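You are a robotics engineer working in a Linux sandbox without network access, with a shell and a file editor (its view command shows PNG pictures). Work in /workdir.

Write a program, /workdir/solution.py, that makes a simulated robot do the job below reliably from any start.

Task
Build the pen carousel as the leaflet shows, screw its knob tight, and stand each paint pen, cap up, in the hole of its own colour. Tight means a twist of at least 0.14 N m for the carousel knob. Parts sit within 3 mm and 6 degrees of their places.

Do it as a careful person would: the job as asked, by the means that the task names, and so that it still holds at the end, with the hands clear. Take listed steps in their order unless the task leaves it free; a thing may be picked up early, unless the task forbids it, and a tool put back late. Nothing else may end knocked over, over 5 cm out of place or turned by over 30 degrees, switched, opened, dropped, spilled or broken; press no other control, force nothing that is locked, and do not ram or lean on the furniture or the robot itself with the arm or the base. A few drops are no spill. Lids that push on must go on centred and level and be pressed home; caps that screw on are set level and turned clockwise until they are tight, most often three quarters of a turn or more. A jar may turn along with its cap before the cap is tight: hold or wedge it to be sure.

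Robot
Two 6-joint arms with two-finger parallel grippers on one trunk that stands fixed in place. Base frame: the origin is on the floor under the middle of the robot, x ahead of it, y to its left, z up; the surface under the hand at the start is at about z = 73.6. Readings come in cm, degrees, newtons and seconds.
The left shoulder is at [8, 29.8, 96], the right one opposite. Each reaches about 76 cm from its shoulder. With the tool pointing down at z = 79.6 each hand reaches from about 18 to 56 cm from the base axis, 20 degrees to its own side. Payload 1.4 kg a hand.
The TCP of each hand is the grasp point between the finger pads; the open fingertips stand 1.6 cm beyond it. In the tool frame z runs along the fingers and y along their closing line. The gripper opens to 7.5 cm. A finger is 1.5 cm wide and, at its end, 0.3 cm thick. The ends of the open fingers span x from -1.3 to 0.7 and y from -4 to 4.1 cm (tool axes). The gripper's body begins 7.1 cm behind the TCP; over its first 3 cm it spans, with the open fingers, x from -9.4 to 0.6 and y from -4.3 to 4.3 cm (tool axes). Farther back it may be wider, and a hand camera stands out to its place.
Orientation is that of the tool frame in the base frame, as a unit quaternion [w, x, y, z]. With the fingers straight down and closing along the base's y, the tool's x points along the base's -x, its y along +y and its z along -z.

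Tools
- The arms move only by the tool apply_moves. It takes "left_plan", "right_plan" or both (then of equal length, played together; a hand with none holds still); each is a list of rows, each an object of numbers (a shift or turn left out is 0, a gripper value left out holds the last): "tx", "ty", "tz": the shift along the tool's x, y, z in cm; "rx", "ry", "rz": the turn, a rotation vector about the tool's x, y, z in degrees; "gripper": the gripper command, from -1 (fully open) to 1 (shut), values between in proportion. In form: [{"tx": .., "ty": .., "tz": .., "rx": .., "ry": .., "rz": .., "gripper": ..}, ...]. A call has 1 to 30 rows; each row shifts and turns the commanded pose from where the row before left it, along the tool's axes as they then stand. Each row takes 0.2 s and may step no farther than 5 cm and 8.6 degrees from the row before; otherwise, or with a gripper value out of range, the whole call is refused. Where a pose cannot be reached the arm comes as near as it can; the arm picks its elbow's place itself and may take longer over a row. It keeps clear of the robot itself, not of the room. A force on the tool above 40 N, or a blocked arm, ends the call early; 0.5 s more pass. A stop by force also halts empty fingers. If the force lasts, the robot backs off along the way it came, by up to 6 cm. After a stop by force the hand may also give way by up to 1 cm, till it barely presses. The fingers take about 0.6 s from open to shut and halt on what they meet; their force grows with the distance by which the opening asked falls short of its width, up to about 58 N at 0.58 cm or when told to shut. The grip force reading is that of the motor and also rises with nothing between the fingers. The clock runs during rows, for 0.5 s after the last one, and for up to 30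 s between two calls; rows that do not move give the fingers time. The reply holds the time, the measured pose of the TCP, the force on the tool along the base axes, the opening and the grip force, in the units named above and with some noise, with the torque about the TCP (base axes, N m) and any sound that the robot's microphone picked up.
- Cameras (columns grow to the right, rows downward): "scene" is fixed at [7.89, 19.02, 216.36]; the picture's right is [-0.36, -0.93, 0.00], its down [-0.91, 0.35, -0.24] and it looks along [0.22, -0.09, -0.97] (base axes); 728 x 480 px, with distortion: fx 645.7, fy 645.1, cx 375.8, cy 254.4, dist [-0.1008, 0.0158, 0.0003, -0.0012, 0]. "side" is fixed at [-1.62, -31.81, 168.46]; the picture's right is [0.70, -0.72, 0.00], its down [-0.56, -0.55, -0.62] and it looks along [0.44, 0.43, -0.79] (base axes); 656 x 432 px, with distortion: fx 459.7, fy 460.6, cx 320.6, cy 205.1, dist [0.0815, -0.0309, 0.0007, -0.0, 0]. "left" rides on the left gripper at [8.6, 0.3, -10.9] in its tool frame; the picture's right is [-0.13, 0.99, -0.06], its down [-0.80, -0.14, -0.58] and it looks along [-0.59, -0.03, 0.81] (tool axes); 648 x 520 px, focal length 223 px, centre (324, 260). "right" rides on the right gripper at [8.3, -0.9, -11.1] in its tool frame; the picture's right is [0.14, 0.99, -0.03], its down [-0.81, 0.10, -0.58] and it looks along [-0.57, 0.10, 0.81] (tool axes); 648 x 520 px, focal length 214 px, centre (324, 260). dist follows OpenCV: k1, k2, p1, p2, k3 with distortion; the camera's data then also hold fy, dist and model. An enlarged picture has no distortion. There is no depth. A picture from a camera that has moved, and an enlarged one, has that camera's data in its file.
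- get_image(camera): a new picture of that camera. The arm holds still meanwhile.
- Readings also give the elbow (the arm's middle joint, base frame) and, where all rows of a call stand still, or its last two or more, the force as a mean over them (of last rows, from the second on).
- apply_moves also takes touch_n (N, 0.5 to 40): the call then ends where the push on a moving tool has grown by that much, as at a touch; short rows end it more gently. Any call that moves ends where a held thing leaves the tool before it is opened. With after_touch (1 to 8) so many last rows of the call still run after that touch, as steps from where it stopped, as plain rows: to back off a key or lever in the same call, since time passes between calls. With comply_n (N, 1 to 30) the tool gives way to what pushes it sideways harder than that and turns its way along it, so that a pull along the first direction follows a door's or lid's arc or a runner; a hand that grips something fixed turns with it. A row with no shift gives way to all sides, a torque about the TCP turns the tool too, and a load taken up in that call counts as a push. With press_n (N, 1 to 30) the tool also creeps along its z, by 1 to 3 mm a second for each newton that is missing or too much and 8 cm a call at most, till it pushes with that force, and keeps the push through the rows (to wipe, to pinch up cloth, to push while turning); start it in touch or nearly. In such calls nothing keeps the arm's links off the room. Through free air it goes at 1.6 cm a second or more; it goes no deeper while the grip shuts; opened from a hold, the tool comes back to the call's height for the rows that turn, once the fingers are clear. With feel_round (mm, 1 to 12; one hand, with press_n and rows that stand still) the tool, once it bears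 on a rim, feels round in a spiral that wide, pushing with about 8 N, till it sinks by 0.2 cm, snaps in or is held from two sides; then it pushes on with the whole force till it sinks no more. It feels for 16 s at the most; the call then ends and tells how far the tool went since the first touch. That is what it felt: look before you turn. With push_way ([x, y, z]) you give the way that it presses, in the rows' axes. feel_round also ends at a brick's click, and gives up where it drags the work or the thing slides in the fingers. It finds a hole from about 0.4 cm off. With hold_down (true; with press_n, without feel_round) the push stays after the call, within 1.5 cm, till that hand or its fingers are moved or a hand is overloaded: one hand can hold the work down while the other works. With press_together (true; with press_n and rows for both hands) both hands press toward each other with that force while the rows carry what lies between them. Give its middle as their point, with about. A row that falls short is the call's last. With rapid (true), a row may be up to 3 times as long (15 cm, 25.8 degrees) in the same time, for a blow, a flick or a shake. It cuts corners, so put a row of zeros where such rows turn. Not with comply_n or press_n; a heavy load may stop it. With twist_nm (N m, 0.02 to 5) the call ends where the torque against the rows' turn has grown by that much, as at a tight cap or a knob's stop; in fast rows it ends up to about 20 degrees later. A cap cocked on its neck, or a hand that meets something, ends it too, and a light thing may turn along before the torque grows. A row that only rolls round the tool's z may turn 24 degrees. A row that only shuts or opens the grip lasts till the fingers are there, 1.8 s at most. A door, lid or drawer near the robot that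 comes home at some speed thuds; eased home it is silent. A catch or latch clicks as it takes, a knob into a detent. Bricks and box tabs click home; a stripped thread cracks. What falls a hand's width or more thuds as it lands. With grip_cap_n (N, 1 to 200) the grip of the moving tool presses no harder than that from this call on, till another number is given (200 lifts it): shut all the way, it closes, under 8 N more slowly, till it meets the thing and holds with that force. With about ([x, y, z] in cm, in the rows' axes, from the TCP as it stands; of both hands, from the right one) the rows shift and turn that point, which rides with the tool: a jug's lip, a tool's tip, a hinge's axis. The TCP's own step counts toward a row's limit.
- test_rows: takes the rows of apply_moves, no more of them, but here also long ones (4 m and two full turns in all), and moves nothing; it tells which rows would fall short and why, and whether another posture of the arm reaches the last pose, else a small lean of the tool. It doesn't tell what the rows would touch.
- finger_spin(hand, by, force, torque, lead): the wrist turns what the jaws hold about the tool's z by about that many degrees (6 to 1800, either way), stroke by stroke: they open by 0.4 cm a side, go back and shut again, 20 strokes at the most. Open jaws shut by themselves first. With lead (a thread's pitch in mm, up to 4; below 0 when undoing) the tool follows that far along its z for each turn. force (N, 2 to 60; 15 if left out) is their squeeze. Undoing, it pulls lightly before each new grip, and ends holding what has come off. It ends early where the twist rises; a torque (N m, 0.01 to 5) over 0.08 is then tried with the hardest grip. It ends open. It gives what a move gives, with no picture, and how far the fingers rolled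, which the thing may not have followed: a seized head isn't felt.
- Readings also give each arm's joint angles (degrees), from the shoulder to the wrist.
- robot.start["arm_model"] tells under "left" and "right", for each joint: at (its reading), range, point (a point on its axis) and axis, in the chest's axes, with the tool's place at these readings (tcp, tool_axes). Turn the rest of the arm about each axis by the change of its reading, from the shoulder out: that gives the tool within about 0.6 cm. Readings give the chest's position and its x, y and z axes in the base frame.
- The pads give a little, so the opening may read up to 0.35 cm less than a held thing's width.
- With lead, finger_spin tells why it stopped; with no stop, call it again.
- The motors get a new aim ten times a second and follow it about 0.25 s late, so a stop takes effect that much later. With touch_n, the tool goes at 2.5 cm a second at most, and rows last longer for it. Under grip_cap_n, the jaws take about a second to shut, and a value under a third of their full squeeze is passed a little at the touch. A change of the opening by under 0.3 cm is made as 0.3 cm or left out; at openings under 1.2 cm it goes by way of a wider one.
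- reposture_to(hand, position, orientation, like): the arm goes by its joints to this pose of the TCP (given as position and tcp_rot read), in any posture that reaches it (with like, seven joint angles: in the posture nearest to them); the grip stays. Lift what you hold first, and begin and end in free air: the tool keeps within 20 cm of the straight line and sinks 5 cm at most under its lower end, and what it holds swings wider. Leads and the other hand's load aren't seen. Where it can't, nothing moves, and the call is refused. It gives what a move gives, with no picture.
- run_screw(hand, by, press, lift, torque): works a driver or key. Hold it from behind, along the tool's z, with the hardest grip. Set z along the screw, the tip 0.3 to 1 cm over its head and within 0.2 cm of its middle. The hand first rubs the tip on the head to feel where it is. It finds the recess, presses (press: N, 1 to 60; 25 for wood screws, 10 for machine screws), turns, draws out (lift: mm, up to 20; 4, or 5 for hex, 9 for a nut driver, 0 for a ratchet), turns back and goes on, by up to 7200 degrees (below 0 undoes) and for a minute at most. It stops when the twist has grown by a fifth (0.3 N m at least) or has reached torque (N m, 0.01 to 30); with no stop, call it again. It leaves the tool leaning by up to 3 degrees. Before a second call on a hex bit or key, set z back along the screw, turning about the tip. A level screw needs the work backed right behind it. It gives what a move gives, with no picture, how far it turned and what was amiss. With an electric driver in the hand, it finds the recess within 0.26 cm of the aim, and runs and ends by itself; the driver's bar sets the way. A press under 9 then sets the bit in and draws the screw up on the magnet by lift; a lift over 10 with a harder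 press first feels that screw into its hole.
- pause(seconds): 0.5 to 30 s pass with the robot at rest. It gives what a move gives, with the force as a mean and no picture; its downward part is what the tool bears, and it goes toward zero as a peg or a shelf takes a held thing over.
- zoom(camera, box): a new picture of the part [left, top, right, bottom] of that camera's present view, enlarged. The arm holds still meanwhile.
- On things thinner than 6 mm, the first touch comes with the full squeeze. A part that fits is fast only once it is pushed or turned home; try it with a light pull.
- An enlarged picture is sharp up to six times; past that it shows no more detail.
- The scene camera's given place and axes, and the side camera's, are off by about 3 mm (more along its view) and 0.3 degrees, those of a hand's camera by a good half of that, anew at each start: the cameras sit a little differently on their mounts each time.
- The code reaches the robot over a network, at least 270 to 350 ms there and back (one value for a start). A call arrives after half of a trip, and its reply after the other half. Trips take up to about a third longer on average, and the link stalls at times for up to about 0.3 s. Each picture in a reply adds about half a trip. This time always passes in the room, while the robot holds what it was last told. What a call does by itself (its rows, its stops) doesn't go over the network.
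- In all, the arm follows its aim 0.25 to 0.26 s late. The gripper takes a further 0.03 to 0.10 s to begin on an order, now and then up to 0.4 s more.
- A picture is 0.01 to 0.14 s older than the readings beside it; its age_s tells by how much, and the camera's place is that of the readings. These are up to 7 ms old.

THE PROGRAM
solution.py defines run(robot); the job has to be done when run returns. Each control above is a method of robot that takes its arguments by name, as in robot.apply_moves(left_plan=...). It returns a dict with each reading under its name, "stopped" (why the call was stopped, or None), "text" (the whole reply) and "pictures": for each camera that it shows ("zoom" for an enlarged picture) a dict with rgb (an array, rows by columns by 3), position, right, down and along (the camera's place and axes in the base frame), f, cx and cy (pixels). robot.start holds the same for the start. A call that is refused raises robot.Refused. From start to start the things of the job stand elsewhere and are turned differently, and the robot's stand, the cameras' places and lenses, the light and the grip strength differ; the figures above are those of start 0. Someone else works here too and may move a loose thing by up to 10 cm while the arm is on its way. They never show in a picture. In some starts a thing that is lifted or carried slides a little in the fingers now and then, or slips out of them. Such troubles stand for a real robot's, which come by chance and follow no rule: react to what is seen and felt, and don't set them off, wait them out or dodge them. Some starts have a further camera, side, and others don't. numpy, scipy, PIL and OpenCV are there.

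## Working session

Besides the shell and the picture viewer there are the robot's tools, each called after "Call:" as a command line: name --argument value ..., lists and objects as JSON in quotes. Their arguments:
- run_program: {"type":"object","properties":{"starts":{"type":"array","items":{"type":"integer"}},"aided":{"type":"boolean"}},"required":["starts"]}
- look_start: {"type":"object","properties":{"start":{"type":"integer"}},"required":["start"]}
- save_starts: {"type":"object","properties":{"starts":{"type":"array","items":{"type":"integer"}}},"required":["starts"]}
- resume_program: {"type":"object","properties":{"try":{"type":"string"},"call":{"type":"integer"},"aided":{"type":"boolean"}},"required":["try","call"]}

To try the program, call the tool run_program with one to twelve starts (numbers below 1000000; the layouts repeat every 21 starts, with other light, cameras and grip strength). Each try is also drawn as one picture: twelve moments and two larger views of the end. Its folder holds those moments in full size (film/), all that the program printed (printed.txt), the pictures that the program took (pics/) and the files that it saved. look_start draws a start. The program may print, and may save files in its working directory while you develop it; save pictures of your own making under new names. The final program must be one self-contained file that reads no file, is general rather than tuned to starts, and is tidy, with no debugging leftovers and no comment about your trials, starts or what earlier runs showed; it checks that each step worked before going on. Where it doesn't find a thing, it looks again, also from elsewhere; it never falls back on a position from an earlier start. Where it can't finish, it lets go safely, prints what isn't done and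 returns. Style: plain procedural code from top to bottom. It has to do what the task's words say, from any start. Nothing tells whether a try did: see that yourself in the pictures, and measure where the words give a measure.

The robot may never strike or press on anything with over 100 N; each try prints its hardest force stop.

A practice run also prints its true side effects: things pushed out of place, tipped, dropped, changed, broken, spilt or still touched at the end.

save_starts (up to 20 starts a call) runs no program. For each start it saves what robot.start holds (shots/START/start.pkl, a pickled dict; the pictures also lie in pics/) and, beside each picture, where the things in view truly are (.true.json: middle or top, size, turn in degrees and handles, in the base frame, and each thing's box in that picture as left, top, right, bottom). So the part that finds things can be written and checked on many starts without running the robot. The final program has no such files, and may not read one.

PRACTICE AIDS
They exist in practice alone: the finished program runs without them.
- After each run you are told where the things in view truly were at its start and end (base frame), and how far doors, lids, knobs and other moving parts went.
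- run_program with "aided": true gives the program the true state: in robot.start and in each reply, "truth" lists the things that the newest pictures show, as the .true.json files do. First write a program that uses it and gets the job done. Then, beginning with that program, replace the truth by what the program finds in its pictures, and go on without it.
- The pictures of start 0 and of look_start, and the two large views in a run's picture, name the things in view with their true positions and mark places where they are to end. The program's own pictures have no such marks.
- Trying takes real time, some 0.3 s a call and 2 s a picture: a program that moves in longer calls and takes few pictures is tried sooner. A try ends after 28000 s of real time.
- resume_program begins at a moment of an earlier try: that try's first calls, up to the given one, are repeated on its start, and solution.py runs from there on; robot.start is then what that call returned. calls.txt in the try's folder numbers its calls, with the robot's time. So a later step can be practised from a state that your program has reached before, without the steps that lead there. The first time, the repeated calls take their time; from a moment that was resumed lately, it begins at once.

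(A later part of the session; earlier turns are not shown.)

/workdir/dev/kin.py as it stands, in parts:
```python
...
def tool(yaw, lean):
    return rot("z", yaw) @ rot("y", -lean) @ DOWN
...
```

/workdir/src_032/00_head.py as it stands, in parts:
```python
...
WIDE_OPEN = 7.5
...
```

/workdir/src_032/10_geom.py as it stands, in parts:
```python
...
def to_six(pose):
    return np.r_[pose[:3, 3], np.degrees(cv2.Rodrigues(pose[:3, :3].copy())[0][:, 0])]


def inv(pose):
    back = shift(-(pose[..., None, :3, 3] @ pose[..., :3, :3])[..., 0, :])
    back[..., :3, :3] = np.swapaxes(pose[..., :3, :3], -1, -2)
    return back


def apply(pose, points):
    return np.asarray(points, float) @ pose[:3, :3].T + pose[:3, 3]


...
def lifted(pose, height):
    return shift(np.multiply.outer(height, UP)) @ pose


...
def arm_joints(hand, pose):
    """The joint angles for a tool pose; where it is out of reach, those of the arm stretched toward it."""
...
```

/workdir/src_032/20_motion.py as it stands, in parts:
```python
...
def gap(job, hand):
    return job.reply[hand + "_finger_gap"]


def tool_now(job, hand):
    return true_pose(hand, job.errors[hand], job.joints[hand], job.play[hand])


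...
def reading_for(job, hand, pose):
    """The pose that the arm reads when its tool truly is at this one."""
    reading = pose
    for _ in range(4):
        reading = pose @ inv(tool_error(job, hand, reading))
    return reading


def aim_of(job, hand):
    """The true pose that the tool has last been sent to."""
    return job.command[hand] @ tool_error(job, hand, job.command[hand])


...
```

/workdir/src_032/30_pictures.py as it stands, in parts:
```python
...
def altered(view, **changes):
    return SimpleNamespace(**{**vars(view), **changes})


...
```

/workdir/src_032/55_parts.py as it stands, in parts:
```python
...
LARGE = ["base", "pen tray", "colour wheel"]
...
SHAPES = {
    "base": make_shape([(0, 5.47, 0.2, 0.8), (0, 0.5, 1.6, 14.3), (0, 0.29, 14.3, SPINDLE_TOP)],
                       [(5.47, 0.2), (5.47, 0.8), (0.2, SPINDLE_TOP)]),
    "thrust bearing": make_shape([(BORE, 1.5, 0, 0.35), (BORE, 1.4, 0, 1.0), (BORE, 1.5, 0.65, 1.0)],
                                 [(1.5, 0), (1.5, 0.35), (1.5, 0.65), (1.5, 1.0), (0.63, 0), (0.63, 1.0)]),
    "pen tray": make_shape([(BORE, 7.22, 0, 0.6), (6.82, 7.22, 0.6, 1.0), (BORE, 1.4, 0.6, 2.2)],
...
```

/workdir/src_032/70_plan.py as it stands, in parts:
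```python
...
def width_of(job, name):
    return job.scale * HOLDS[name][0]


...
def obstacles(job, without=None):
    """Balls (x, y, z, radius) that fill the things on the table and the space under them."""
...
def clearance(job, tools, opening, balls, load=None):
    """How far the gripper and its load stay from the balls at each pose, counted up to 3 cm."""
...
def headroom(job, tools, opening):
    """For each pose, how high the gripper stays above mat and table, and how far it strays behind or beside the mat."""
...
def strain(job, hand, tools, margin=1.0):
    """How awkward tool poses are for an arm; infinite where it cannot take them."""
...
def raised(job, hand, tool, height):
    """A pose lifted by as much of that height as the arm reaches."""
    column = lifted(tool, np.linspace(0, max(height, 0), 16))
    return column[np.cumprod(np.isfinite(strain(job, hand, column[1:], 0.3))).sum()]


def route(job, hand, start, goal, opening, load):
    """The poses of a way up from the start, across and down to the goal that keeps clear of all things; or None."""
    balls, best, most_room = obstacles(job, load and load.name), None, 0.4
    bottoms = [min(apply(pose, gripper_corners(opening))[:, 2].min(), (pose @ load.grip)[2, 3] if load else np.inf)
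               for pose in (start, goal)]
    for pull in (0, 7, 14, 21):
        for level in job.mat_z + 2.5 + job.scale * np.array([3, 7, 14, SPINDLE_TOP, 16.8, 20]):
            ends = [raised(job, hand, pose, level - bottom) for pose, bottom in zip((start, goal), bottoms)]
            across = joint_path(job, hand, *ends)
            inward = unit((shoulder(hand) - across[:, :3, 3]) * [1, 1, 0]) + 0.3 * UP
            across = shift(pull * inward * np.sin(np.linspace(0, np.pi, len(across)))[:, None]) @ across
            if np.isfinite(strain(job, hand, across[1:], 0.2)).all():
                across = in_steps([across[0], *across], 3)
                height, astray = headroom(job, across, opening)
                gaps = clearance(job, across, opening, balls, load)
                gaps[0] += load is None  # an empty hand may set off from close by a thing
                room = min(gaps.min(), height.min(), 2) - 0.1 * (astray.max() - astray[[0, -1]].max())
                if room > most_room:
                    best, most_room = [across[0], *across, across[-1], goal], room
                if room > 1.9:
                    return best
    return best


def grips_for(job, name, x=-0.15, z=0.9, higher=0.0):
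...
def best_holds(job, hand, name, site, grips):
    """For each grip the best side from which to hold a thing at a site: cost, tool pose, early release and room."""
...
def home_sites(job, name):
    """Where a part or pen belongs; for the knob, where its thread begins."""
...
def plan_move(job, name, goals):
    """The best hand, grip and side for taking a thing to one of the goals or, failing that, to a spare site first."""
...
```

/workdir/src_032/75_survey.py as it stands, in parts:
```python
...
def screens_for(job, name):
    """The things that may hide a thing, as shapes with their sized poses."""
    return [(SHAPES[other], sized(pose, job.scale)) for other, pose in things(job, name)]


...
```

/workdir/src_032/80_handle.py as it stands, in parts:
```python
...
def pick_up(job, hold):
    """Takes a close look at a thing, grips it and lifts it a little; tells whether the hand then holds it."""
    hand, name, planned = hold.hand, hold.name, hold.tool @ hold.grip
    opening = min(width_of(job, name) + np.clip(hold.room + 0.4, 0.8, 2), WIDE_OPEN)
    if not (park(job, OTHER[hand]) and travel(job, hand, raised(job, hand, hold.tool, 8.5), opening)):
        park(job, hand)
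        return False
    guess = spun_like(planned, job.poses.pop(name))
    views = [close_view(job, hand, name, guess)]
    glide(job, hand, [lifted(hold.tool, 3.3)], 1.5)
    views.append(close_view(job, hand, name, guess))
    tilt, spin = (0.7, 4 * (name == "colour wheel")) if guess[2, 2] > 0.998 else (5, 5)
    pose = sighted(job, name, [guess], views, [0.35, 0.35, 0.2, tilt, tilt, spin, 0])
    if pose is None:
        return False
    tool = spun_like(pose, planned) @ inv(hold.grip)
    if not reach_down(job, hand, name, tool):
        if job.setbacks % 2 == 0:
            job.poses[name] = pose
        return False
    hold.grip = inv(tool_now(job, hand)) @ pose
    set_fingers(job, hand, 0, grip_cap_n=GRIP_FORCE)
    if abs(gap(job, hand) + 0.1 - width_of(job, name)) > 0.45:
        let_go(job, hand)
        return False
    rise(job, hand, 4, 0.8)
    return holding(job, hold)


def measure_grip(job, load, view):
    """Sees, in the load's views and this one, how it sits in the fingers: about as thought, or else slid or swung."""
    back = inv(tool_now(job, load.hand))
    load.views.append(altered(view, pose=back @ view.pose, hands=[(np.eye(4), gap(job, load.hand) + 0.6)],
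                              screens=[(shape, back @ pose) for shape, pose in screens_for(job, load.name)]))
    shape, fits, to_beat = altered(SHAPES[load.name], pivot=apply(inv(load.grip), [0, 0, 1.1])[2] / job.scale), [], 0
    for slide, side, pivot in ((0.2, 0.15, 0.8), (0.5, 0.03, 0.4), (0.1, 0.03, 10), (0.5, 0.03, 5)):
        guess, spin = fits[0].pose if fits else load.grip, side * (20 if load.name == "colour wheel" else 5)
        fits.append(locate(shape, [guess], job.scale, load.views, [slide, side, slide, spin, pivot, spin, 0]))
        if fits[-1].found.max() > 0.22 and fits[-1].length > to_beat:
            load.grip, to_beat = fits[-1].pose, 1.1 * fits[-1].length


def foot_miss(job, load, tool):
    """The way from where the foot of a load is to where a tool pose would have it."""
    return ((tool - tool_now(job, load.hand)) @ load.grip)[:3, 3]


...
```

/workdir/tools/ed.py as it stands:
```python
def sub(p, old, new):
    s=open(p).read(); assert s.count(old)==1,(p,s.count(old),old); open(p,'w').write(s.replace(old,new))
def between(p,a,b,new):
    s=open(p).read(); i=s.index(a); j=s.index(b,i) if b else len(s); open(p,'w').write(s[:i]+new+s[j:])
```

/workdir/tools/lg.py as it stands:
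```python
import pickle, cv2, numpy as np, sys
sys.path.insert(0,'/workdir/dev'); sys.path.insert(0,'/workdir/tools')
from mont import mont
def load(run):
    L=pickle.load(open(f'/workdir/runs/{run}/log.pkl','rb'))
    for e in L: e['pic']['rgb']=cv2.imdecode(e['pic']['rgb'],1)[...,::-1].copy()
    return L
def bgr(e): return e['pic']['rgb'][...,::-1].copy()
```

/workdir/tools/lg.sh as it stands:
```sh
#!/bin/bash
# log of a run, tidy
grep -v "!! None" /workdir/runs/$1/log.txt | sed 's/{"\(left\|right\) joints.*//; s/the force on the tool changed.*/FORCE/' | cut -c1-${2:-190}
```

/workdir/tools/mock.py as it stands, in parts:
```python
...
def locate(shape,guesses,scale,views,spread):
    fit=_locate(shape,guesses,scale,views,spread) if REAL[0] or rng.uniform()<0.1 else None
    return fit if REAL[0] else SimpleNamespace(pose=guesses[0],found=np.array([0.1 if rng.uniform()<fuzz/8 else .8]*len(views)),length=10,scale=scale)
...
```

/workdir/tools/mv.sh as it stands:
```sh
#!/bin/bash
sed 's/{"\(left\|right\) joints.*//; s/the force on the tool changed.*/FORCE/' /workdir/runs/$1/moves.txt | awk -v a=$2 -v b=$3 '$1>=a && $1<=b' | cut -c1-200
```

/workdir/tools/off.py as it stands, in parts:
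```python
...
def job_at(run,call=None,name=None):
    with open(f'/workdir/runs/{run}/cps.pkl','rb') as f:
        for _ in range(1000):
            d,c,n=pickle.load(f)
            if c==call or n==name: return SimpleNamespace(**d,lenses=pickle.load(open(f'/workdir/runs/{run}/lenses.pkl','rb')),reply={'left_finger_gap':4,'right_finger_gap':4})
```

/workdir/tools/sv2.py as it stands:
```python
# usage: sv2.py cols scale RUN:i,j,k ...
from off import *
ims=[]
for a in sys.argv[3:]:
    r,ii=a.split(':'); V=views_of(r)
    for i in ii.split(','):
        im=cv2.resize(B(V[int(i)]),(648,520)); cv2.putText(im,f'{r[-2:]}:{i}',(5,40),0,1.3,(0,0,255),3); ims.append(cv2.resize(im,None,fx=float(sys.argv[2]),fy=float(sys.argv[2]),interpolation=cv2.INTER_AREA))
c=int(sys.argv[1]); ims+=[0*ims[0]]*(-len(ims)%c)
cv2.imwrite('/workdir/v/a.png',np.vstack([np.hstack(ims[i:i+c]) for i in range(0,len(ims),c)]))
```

```bash
cd /workdir; tools/lg.sh 032_start111 130 | awk '/BRING short/{f=1} /BRING colour/{f=0} f' | grep -v "NO " | head -16; cd tools; export OPENBLAS_NUM_THREADS=1; cat > t85.py <<'E'
from off import *
import off
job=job_at('032_start111',name='short spacer'); n='short spacer'; job.setbacks=0
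t=time.time(); hold,site=plan_move(job,n,home_sites(job,n)); print(time.time()-t,hold.hand,hold.cost,hold.room,to_six(hold.tool), hold.tool[:3,2])
pickle.dump(hold,open('/tmp/hold.pkl','wb'))
h=hold.hand; op=min(width_of(job,n)+np.clip(hold.room+0.4,0.8,2),WIDE_OPEN); balls=obstacles(job)
col=lifted(hold.tool,np.arange(0,30,2.)); print('col',clearance(job,col,op,balls)); print(strain(job,h,col,0.3))
goal=raised(job,h,hold.tool,8.5); print(goal[2,3]-hold.tool[2,3])
_c=clearance
def cl(job,tools,*a):
    g=_c(job,tools,*a); print(' n',len(g),'min',g.min().round(2),'at',g.argmin(),'end',g[-1].round(2),'z',tools[-1,2,3].round(1),'head',headroom(job,tools,op)[0].min().round(1),headroom(job,tools,op)[1].max().round(1)); return g
off.clearance=cl
print(route(job,h,aim_of(job,h),goal,op,None) is None)
E
python3 t85.py
```

```text
[123 v51] BRING short spacer home_sites
[123 v51]  plan ('right', -55, 3.2, 0.8, 'base', array([47.87,  1.51, 79.01]))
[125 v51]  plan ('right', -55, 3.2, 0.8, 'base', array([47.87,  1.51, 79.01]))
[125 v51]  plan ('right', -55, 3.2, 0.8, 'base', array([47.87,  1.51, 79.01]))
[125 v51]  plan ('right', -55, 3.2, 0.8, 'base', array([47.87,  1.51, 79.01]))
[125 v51]  plan ('right', -55, 3.2, 0.8, 'base', array([47.87,  1.51, 79.01]))
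[125 v51]  plan ('right', -55, 3.2, 0.8, 'base', array([47.87,  1.51, 79.01]))
[125 v51]  plan ('right', -55, 3.2, 0.8, 'base', array([47.87,  1.51, 79.01]))
[125 v51]  plan ('right', -50, 5.7, 0.4, 'base', array([47.87,  1.51, 79.01]))
[130 v53]   sighted short spacer r [0.73 0.71] moved [0.1  0.01 0.04] [0.44 1.15 4.33] truth d[-0.25 -0.11 -0.22] tilt 90
[138 v54]   grip [0.71 0.69 0.7  0.69] [9.3 8.8 9.2 9. ] moved [ 0.01  0.07 -0.32] [ 0.56 -0.86 -0.31] gap 1.77 truth d[-0.09 -0.2
[140 v55]   grip [0.73 0.73 0.7  0.71] [20.5 19.8 18.2 19.9] moved [-0.01  0.    0.  ] [-0.49 -0.27  0.26] gap 1.77 truth d[-0.08 
[147 v55]   lowered 4 [ 0.17 -0.03  0.07]
[150 v56]   sighted short spacer r [0.84] moved [-0.01  0.15  0.02] [ 0.08 -0.36 -0.  ] truth d[-0.33  0.06 -0.01] tilt 180
[150 v56] done short spacer tries 8 cpu 262.95 wall 667.08 MB 273
28.67399525642395 right 3.1754625806040107 0.7977394104003905 [ 66.36 -22.73  75.04  -5.21 143.99 -14.48] [ 0.58 -0.16 -0.8 ]
col [0.61 0.64 1.3  1.58 2.23 2.23 2.8  3.   3.   3.   3.   3.   3.   3.   3.  ]
[0.13 0.13 0.34 0.72 1.26 1.98  inf  inf  inf  inf  inf  inf  inf  inf  inf]
8.5
 n 40 min 0.81 at 38 end 2.33 z 83.5 head 8.4 16.5
 n 39 min 1.82 at 36 end 2.31 z 85.5 head 10.4 16.7
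 n 39 min 1.7 at 36 end 2.23 z 85.3 head 10.1 16.7
 n 39 min 1.84 at 36 end 2.3 z 85.5 head 10.4 16.7
 n 39 min 1.58 at 36 end 2.24 z 85.0 head 9.9 16.7
 n 39 min 1.79 at 36 end 2.32 z 85.4 head 10.3 16.7
 n 40 min 0.52 at 38 end 2.33 z 83.5 head 8.4 11.8
 n 39 min 1.48 at 37 end 2.31 z 85.5 head 10.4 11.8
 n 39 min 1.34 at 37 end 2.23 z 85.3 head 10.1 11.8
 n 39 min 1.49 at 37 end 2.3 z 85.5 head 10.4 11.8
 n 39 min 1.22 at 37 end 2.24 z 85.0 head 9.9 11.8
 n 39 min 1.44 at 37 end 2.32 z 85.4 head 10.3 11.8
 n 44 min 0.28 at 36 end 2.33 z 83.5 head 8.4 7.8
 n 44 min 0.61 at 35 end 2.31 z 85.5 head 10.4 7.3
 n 44 min 0.49 at 35 end 2.23 z 85.3 head 10.1 7.3
 n 44 min 0.62 at 35 end 2.3 z 85.5 head 10.4 7.3
 n 44 min 0.39 at 35 end 2.24 z 85.0 head 9.9 7.3
 n 44 min 0.58 at 35 end 2.32 z 85.4 head 10.3 7.3
 n 48 min -0.38 at 41 end 2.33 z 83.5 head 8.4 3.8
 n 47 min 0.45 at 40 end 2.31 z 85.5 head 10.4 3.8
 n 47 min 0.33 at 40 end 2.23 z 85.3 head 10.1 3.8
 n 47 min 0.47 at 40 end 2.3 z 85.5 head 10.4 3.8
 n 47 min 0.22 at 40 end 2.24 z 85.0 head 9.9 3.8
 n 47 min 0.42 at 40 end 2.32 z 85.4 head 10.3 3.8
True
```

```bash
cd /workdir; python3 - <<'E'
import sys; sys.path.insert(0,'tools')
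from ed import *
if 'best_merit' not in open('src/70_plan.py').read():
    sub('src/70_plan.py',"balls, best, most_room = obstacles(job, load and load.name), None, 0.4","balls, best, best_merit = obstacles(job, load and load.name), None, -0.3")
    between('src/70_plan.py',"                room = min(gaps.min(), height.min(), 2) -","    return best\n\n\ndef grips_for","""                room = min(gaps.min(), height.min(), 2)
                merit = room - 0.1 * (astray.max() - astray[[0, -1]].max())
                if room > 0.4 and merit > best_merit:
                    best, best_merit = [across[0], *across, across[-1], goal], merit
                if merit > 1.9:
                    return best
""")
    sub('src/80_handle.py',"    hold.grip = inv(tool_now(job, hand)) @ pose","    hold.grip = hold.taken = inv(tool_now(job, hand)) @ pose")
    between('src/80_handle.py',"def measure_grip","def foot_miss",'''def measure_grip(job, load, view):
    """Sees, in the load's views and this one, how it sits in the fingers: about as thought, or slid down, or swung."""
    tool = tool_now(job, load.hand)
    load.views.append(altered(view, pose=inv(tool) @ view.pose, hands=[(np.eye(4), gap(job, load.hand) + 0.6)],
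                              screens=[(shape, inv(tool) @ pose) for shape, pose in screens_for(job, load.name)]))
    shape, fits, to_beat = altered(SHAPES[load.name], pivot=apply(inv(load.grip), [0, 0, 1.1])[2] / job.scale), [], 0
    for slide, side, pivot in ((0.2, 0.15, 0.8), (0.5, 0.03, 0.4), (0.1, 0.03, 10), (0.5, 0.03, 5)):
        guess, spin = fits[0].pose if fits else load.grip, side * (20 if load.name == "colour wheel" else 5)
        fits.append(locate(shape, [guess], job.scale, load.views, [slide, side, slide, spin, pivot, spin, 0]))
        slid_up = (tool @ (fits[-1].pose - load.taken))[2, 3] > 0.8
        if fits[-1].found.max() > 0.22 and fits[-1].length > to_beat and not slid_up:
            load.grip, to_beat = fits[-1].pose, 1.1 * fits[-1].length


''')
E
diff -r src src_032 | grep -c '^[<>]'; awk 'length>120' src/*.py; sed -n '/^def route/,/^def grips_for/p' src/70_plan.py | tail -14; cd tools; export OPENBLAS_NUM_THREADS=1; (python3 t85.py | tail -1) & (python3 mock.py 020_start50 1 1 | tail -2); wait
```

```text
24
                across = in_steps([across[0], *across], 3)
                height, astray = headroom(job, across, opening)
                gaps = clearance(job, across, opening, balls, load)
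                gaps[0] += load is None  # an empty hand may set off from close by a thing
                room = min(gaps.min(), height.min(), 2)
                merit = room - 0.1 * (astray.max() - astray[[0, -1]].max())
                if room > 0.4 and merit > best_merit:
                    best, best_merit = [across[0], *across, across[-1], goal], merit
                if merit > 1.9:
                    return best
    return best


def grips_for(job, name, x=-0.15, z=0.9, higher=0.0):
False
The carousel is built, its knob is tight and the pens stand in their holes.
calls 852 sum 31477.839999999887 cpu 87.528631616
```

```bash
cd /workdir; tools/lg.sh 032_start109 150 | awk '/BRING colour/{f=1} /BRING long/{f=0} f' | cut -c1-150; tools/mv.sh 032_start109 166 175 | cut -c1-170; tools/lg.sh 032_start107 150 | awk '/BRING colour/{f=1} /BRING long/{f=0} f' | head -7| cut -c1-150
```

```text
[155 v56] BRING colour wheel home_sites
[155 v56]  plan ('left', 35, 0.0, 2.6, 'base', array([52.15,  9.66, 80.59]))
[159 v58]   sighted colour wheel l [0.74] moved [ 0.11 -0.02  0.11] [0.07 0.03 0.18] truth d[-0.14 -0.02  0.45] tilt 0
[167 v59]   GRIP [0.13 0.11 0.15 0.12] [21.8 16.8 26.  18.7] moved [0. 0. 0.] [0. 0. 0.] gap 2.48 truth d[-0.3   0.08  0.41] tilt 14
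[169 v60]   GRIP [0.13 0.11 0.14 0.15] [43.5 42.  47.9 54.8] moved [0. 0. 0.] [0. 0. 0.] gap 2.48 truth d[-0.27  0.09  0.37] tilt 15
[173 v60]   STUCK 2 [ 1.38 -0.54  8.2 ]
[176 v61]   GRIP [0.2  0.23 0.7  0.7 ] [30.  40.8 96.9 97.9] moved [-0.24  0.    0.13] [-3.06  6.6  -3.64] gap 2.48 truth d[-0.04 -0.13  0.52] tilt 8
[178 v62]   grip [0.7 0.7 0.7 0.7] [97.3 98.2 98.5 98.3] moved [0.   0.02 0.  ] [-0.05 -0.   -0.03] gap 2.48 truth d[-0.1  -0.06  0.5 ] tilt 2
[180 v63]   grip [0.7 0.7 0.7 0.7] [197.9 197.9 195.8 195.4] moved [ 0.  0. -0.] [-0.02  0.02 -0.  ] gap 2.48 truth d[-0.07 -0.07  0.53] tilt 2
[187 v63]   lowered 4 [ 0.28 -0.04  0.07]
[190 v64]   sighted colour wheel l [0.73] moved [ 0.05 -0.07  0.16] [ 0.06 -0.12 -0.24] truth d[-0.19 -0.11  0.55] tilt 0
[190 v64] done colour wheel tries 1 cpu 51.41 wall 794.19 MB 268
166 l 14  [51.01, 9.01, 94.85] lag [  2.61 -14.34 -11.84] F [1.23, -0.27, -1.08] M [0.04, 0.02, -0.04] gap 2.48 16.0   
168 l 2 {'touch_n': 6} [51.2, 9.25, 94.46] lag [ 0.39 -0.36  1.24] F [0.6, -0.5, -2.0] M [-0.02, 0.0, 0.02] gap 2.48 15.5   
170 l 2 {'touch_n': 6} [51.46, 9.11, 93.99] lag [ 0.3  -0.01  1.11] F [-0.4, 0.1, -1.7] M [-0.04, 0.01, -0.01] gap 2.48 15.9 [-0.33  0.06  0.1 ]  
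171 l 1 {'touch_n': 6} [51.8, 9.03, 93.84] lag [ 0.42 -0.1   0.83] F [-0.4, 1.1, -2.0] M [0.01, 0.0, 0.03] gap 2.48 16.3 [ 0.03 -0.01 -0.06]  
172 l 3 {'touch_n': 5} [52.0, 8.96, 93.72] lag [ 0.47 -0.1   0.87] F [-0.9, -0.4, 1.3] M [0.0, 0.06, -0.01] gap 2.48 16.5 [ 0.32 -0.11  8.59]  
173 l 5 {'touch_n': 5} [52.84, 8.58, 93.42] lag [-0.38  0.27  0.27] F [0.0, -0.1, 3.6] M [0.04, 0.06, -0.01] gap 2.48 16.1 [ 1.36 -0.58  8.2 ]  
174 l 2  [51.98, 9.02, 93.48] lag [ 0.47 -0.19 -1.6 ] F [-3.1, 0.9, -1.2] M [0.0, -0.01, 0.03] gap 2.48 16.7   
175 l 5  [51.25, 9.34, 94.75] lag [ 1.2  -0.5  -0.86] F [0.1, -0.3, -1.0] M [0.0, -0.02, -0.03] gap 2.48 16.4   
[147 v56] BRING colour wheel home_sites
[147 v56]  plan ('left', 35, 0.0, 3.0, 'base', array([40.1 , 26.59, 80.64]))
[151 v58]   sighted colour wheel l [0.73 0.74] moved [ 0.   -0.09  0.05] [-0.05  0.38  0.14] truth d[-0.44  0.   -0.27] tilt 0
[157 v58]   !! stopped in row 7 (left hand): the held thing left the tool; the commanded pose is now the measured one {'heard': 'thud', 'stopped in ro
[157 v58]   NO TRAVEL
[171 v68]  SEARCH colour wheel False False
[244 v110]  SEARCH colour wheel True (array([45.14,  9.87, 73.88]), array([ 0.01, -0.  ,  1.  ]), 'truth d[-0.45  0.16 -0.35] tilt 0')
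```

```bash
cd /workdir; tools/mv.sh 032_start109 156 166 | cut -c1-150; cd tools; export OPENBLAS_NUM_THREADS=1; cat > t86.py <<'E'
from off import *
import off
job=job_at('032_start109',name='colour wheel'); n='colour wheel'; job.setbacks=0
hold,site=plan_move(job,n,home_sites(job,n)); print(hold.hand,hold.cost,to_six(hold.tool), job.poses[n][:3,3], site.clear, site.entry)
del job.poses[n]; h=hold.hand
put=best_holds(job,h,n,site,hold.grip[None])[0]
way=route(job,h,lifted(hold.tool,4),lifted(put.tool,site.clear),2.5,hold); way=np.array(way)
print(np.c_[way[:,:3,3],clearance(job,way,2.5,obstacles(job,n),hold),arm_joints(h,reading_for(job,h,way))[:,1:4]][::2])
E
python3 t86.py; python3 sv2.py 3 0.55 032_start109:58,59,61
```

```text
156 l 14  [53.92, -5.31, 88.32] lag [-2.53 14.3  -0.12] F [1.6, -0.7, 0.9] M [0.01, 0.03, -0.03] gap 4.56 0.0   
158 l 4  [53.61, -5.15, 82.85] lag [ 0.14 -0.02  4.93] F [0.5, 0.3, 1.3] M [-0.02, 0.06, 0.0] gap 4.56 0.0   
160 l 1 {'touch_n': 6} [53.62, -5.14, 82.05] lag [-0.06 -0.15  0.48] F [-0.1, -0.1, -0.6] M [0.01, -0.02, 0.0] gap 4.56 0.1   
161 l 1 {'touch_n': 6} [53.65, -5.25, 81.34] lag [ 0.03 -0.08  0.4 ] F [-0.8, 0.6, -0.4] M [0.03, 0.03, 0.0] gap 4.56 0.0 [-0.05  0.03 -0.09]  
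162 l 4 {'touch_n': 6} [53.85, -5.5, 80.19] lag [-0.13  0.08  1.07] F [0.7, 0.5, 0.5] M [0.04, 0.0, 0.03] gap 4.56 0.0 [ 0.18 -0.17  0.84]  
163 l 2 {'touch_n': 6} [53.58, -5.36, 79.41] lag [ 0.16 -0.12  0.24] F [0.6, 0.7, 0.7] M [0.02, -0.03, 0.02] gap 4.56 0.0 [-0.07 -0.03  0.08]  
164 l 2 {'grip_cap_n': 20} [53.66, -5.26, 79.32] lag [-0.07 -0.09 -0.35] F [-0.68, 0.53, 0.2] M [0.01, -0.06, 0.01] gap 2.52 16.5   
165 l 6  [52.73, -4.88, 81.26] lag [ 0.86 -0.47 -2.29] F [2.6, -2.6, -3.5] M [-0.04, 0.03, 0.02] gap 2.48 16.7   
166 l 14  [51.01, 9.01, 94.85] lag [  2.61 -14.34 -11.84] F [1.23, -0.27, -1.08] M [0.04, 0.02, -0.04] gap 2.48 16.0   
left 0.003782206643396786 [ 53.65  -3.82  77.68  46.06 139.11 -14.85] [54.14 -4.21 74.63] 10.585054295682966 8.385340525354936
[[ 53.65  -3.82  93.22   3.    49.78 -42.55 -48.33]
 [ 53.9   -1.67  93.67   3.    45.57 -36.   -50.57]
 [ 53.77   2.77  94.26   2.29  37.16 -22.92 -55.05]
 [ 52.52   7.53  94.36   2.37  28.75  -9.83 -59.53]
 [ 51.58   9.88  94.22   2.23  24.55  -3.29 -61.77]]
```

View /workdir/v/a.png

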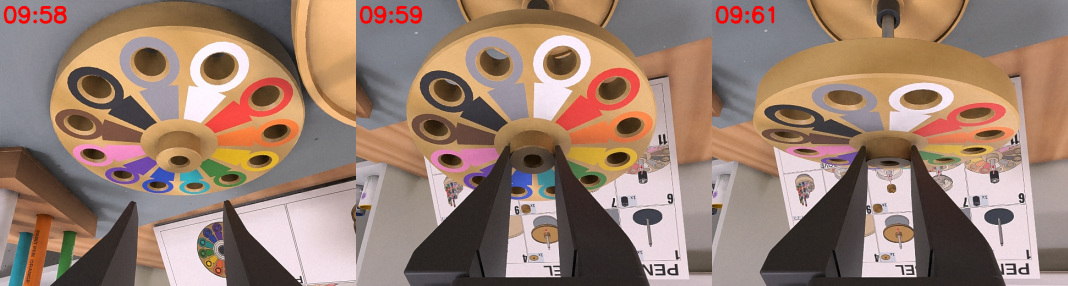

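```bash
cd /workdir; sed -n '/^def search_shape/,/^def locate/p' src/50_shapes.py | head -32; python3 - <<'E'
import sys; sys.path.insert(0,'tools')
from ed import *
if 'sags under' not in open('src/70_plan.py').read():
    sub('src/70_plan.py',"                room = min(gaps.min(), height.min(), 2)\n","                gaps -= load is not None and load.name in LARGE  # the arm sags under a large part\n                room = min(gaps.min(), height.min(), 2)\n")
E
cd tools; export OPENBLAS_NUM_THREADS=1; cat > t87.py <<'E'
from off import *
seen=set()
for f in sorted(glob.glob('/workdir/runs/0[23]*/cps.pkl'))[::-1]:
    r=f.split('/')[-2]; L=int(r.split('start')[1])%21
    if L in seen or r[:3] not in ('023','024','027','028','032') or L%2!=int(sys.argv[1]): continue
    s=f'{L} {r}'
    try:
      for n in ('pen tray','colour wheel'):
        job=job_at(r,name=n); job.setbacks=0
        hold,site=plan_move(job,n,home_sites(job,n)); del job.poses[n]; h=hold.hand
        put=best_holds(job,h,n,site,hold.grip[None])[0]
        way=route(job,h,lifted(hold.tool,4),lifted(put.tool,site.clear),2.7,hold)
        s+=' | '+(f'{h} n {len(way)} min {clearance(job,np.array(way[:-1]),2.7,obstacles(job,n),hold).min():.2f} drop {way[-2][2,3]-way[-1][2,3]:.1f}' if way else 'NONE')
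    except EOFError: continue
    seen.add(L); print(s,flush=True)
E
python3 t87.py 0 > /tmp/a0 & python3 t87.py 1 > /tmp/a1; wait; cat /tmp/a0 /tmp/a1 | sort -n
```

```text
def search_shape(shape, pose, scale, views, spread):
    """Tries poses within twice the spread of a guess; gives the one that best follows the edges, and its score."""
    middle = apply(pose, UP * scale * shape.pivot)
    outlines = [outline(shape, sized(pose, scale), view) for view in views]
    best, span = np.zeros((1, 6)), 2 * np.array(spread[:6])
    for count, grain in zip((1500, 600, 400, 300), (0.22, 0.12, 0.07) if len(views) > 2 else (0.1, 0.07, 0.05, 0.04)):
        tries = RANDOM.choice(best, count) + span * RANDOM.uniform(-1, 1, (count, 6))
        turns = turn("x", tries[:, 3]) @ turn("y", tries[:, 4]) @ turn("z", tries[:, 5])
        moves = shift(middle + tries[:, :3]) @ turns @ shift(-middle)
        placed, scores = np.float32(moves @ sized(pose, scale)), np.zeros(count)
        for view, (points, normals) in zip(views, outlines):
            if len(points) < 8:
                continue
            some = np.s_[::len(points) // 160 + 1]
            zoom = min(1, 1 / (grain * pixels_per_cm(view, middle)))
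            lens = np.c_[zoom * view.f * np.eye(3)[:, :2], np.r_[zoom * (view.centre + 0.5) - 0.5, 1]]
            to_pixels = np.float32(lens @ inv(view.pose)[:3]) @ placed
            spots = np.float32(np.c_[points, np.ones(len(points))][some]) @ to_pixels.transpose(0, 2, 1)
            edges = sample(edge_field(view, zoom), spots[..., :2] / spots[..., 2:]).reshape(count, -1)
            wanted = doubled(normals[some]) * rarity(normals[some])[:, None]
            scores += edges @ np.float32(wanted).ravel() / max(len(wanted), 30) / len(views)
        best, span = tries[np.argsort(-scores)[:count // 50]], span / 3
    return moves[scores.argmax()] @ pose, scores.max()


def nearest_edges(gradient, pixels, normals, reach):
    """How far along each normal the best edge lies, in pixels, and how sure it is (0 to 1)."""
    steps = np.linspace(-1.3, 1.3, 2 * int(np.clip(1.5 * reach, 5, 20)) + 1) * reach
    across, down = (sample(g, pixels[:, None] + steps[:, None] * normals[:, None]) for g in gradient)
    nx, ny = normals.T[..., None, None]
    strength = norm(across * nx + down * ny)
    before, here, after = strength[:, :-2], strength[:, 1:-1], strength[:, 2:]
0 024_start63 | left n 11 min 3.00 drop 1.7 | left n 11 min 3.00 drop 1.7
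1 032_start106 | left n 11 min 3.00 drop 1.7 | right n 12 min 3.00 drop 1.7
2 032_start107 | left n 12 min 3.00 drop 1.8 | left n 12 min 3.00 drop 1.8
3 032_start129 | right n 11 min 3.00 drop 1.8 | left n 11 min 3.00 drop 1.8
4 032_start109 | left n 11 min 3.00 drop 1.6 | left n 11 min 3.00 drop 1.6
5 032_start110 | left n 11 min 3.00 drop 1.7 | right n 12 min 3.00 drop 1.7
6 032_start111 | left n 11 min 3.00 drop 1.6 | right n 11 min 3.00 drop 1.6
7 032_start112 | right n 11 min 3.00 drop 1.7 | left n 12 min 3.00 drop 1.7
8 028_start92 | right n 11 min 3.00 drop 1.6 | left n 12 min 3.00 drop 1.6
9 028_start93 | left n 10 min 3.00 drop 1.8 | right n 12 min 3.00 drop 1.8
10 028_start115 | left n 11 min 3.00 drop 1.6 | left n 10 min 3.00 drop 1.6
11 027_start95 | right n 10 min 3.00 drop 1.7 | left n 12 min 3.00 drop 1.7
12 032_start117 | left n 10 min 3.00 drop 1.6 | right n 11 min 3.00 drop 1.6
13 032_start139 | right n 11 min 3.00 drop 1.6 | left n 10 min 3.00 drop 1.6
14 028_start98 | left n 11 min 3.00 drop 1.7 | right n 12 min 3.00 drop 1.7
15 028_start99 | left n 12 min 3.00 drop 1.7 | right n 11 min 3.00 drop 1.7
16 027_start100 | left n 11 min 3.00 drop 1.8 | left n 11 min 3.00 drop 1.8
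17 032_start122 | left n 11 min 3.00 drop 1.6 | right n 11 min 3.00 drop 1.6
18 028_start123 | right n 10 min 3.00 drop 1.7 | right n 12 min 3.00 drop 1.7
19 028_start103 | left n 11 min 3.00 drop 1.7 | left n 11 min 3.00 drop 1.7
```

```bash
cd /workdir; ls; ls src; awk 'length>120' src/*.py | head; wc -l src/*.py; diff -r src src_032
```

```text
__pycache__
dev
pics
runs
shots
solution.py
src
src_024
src_028
src_032
src_pre
start0
tools
v
00_head.py
10_geom.py
20_motion.py
25_gripper.py
30_pictures.py
40_calib.py
50_shapes.py
55_parts.py
60_find.py
70_plan.py
75_survey.py
80_handle.py
85_knob.py
88_run.py
    23 src/00_head.py
   156 src/10_geom.py
   130 src/20_motion.py
    59 src/25_gripper.py
   127 src/30_pictures.py
   165 src/40_calib.py
   161 src/50_shapes.py
    61 src/55_parts.py
   368 src/60_find.py
   217 src/70_plan.py
   164 src/75_survey.py
   238 src/80_handle.py
    87 src/85_knob.py
    44 src/88_run.py
  2000 total
diff -r src/70_plan.py src_032/70_plan.py
76c76
<     balls, best, best_merit = obstacles(job, load and load.name), None, -0.3
---
>     balls, best, most_room = obstacles(job, load and load.name), None, 0.4
90,95c90,93
<                 gaps -= load is not None and load.name in LARGE  # the arm sags under a large part
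<                 room = min(gaps.min(), height.min(), 2)
<                 merit = room - 0.1 * (astray.max() - astray[[0, -1]].max())
<                 if room > 0.4 and merit > best_merit:
<                     best, best_merit = [across[0], *across, across[-1], goal], merit
<                 if merit > 1.9:
---
>                 room = min(gaps.min(), height.min(), 2) - 0.1 * (astray.max() - astray[[0, -1]].max())
>                 if room > most_room:
>                     best, most_room = [across[0], *across, across[-1], goal], room
>                 if room > 1.9:
diff -r src/80_handle.py src_032/80_handle.py
45c45
<     hold.grip = hold.taken = inv(tool_now(job, hand)) @ pose
---
>     hold.grip = inv(tool_now(job, hand)) @ pose
55,58c55,58
<     """Sees, in the load's views and this one, how it sits in the fingers: about as thought, or slid down, or swung."""
<     tool = tool_now(job, load.hand)
<     load.views.append(altered(view, pose=inv(tool) @ view.pose, hands=[(np.eye(4), gap(job, load.hand) + 0.6)],
<                               screens=[(shape, inv(tool) @ pose) for shape, pose in screens_for(job, load.name)]))
---
>     """Sees, in the load's views and this one, how it sits in the fingers: about as thought, or else slid or swung."""
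>     back = inv(tool_now(job, load.hand))
>     load.views.append(altered(view, pose=back @ view.pose, hands=[(np.eye(4), gap(job, load.hand) + 0.6)],
>                               screens=[(shape, back @ pose) for shape, pose in screens_for(job, load.name)]))
63,64c63
<         slid_up = (tool @ (fits[-1].pose - load.taken))[2, 3] > 0.8
<         if fits[-1].found.max() > 0.22 and fits[-1].length > to_beat and not slid_up:
---
>         if fits[-1].found.max() > 0.22 and fits[-1].length > to_beat:
```

```bash
cd /workdir/tools; export OPENBLAS_NUM_THREADS=1; time (timeout 560 python3 mock.py 020_start50 1 1 | tail -2)
```

```text
The carousel is built, its knob is tight and the pens stand in their holes.
calls 817 sum 26039.93999999994 cpu 83.131520577
real	1m23.309s
user	1m21.187s
sys	0m2.079s
```

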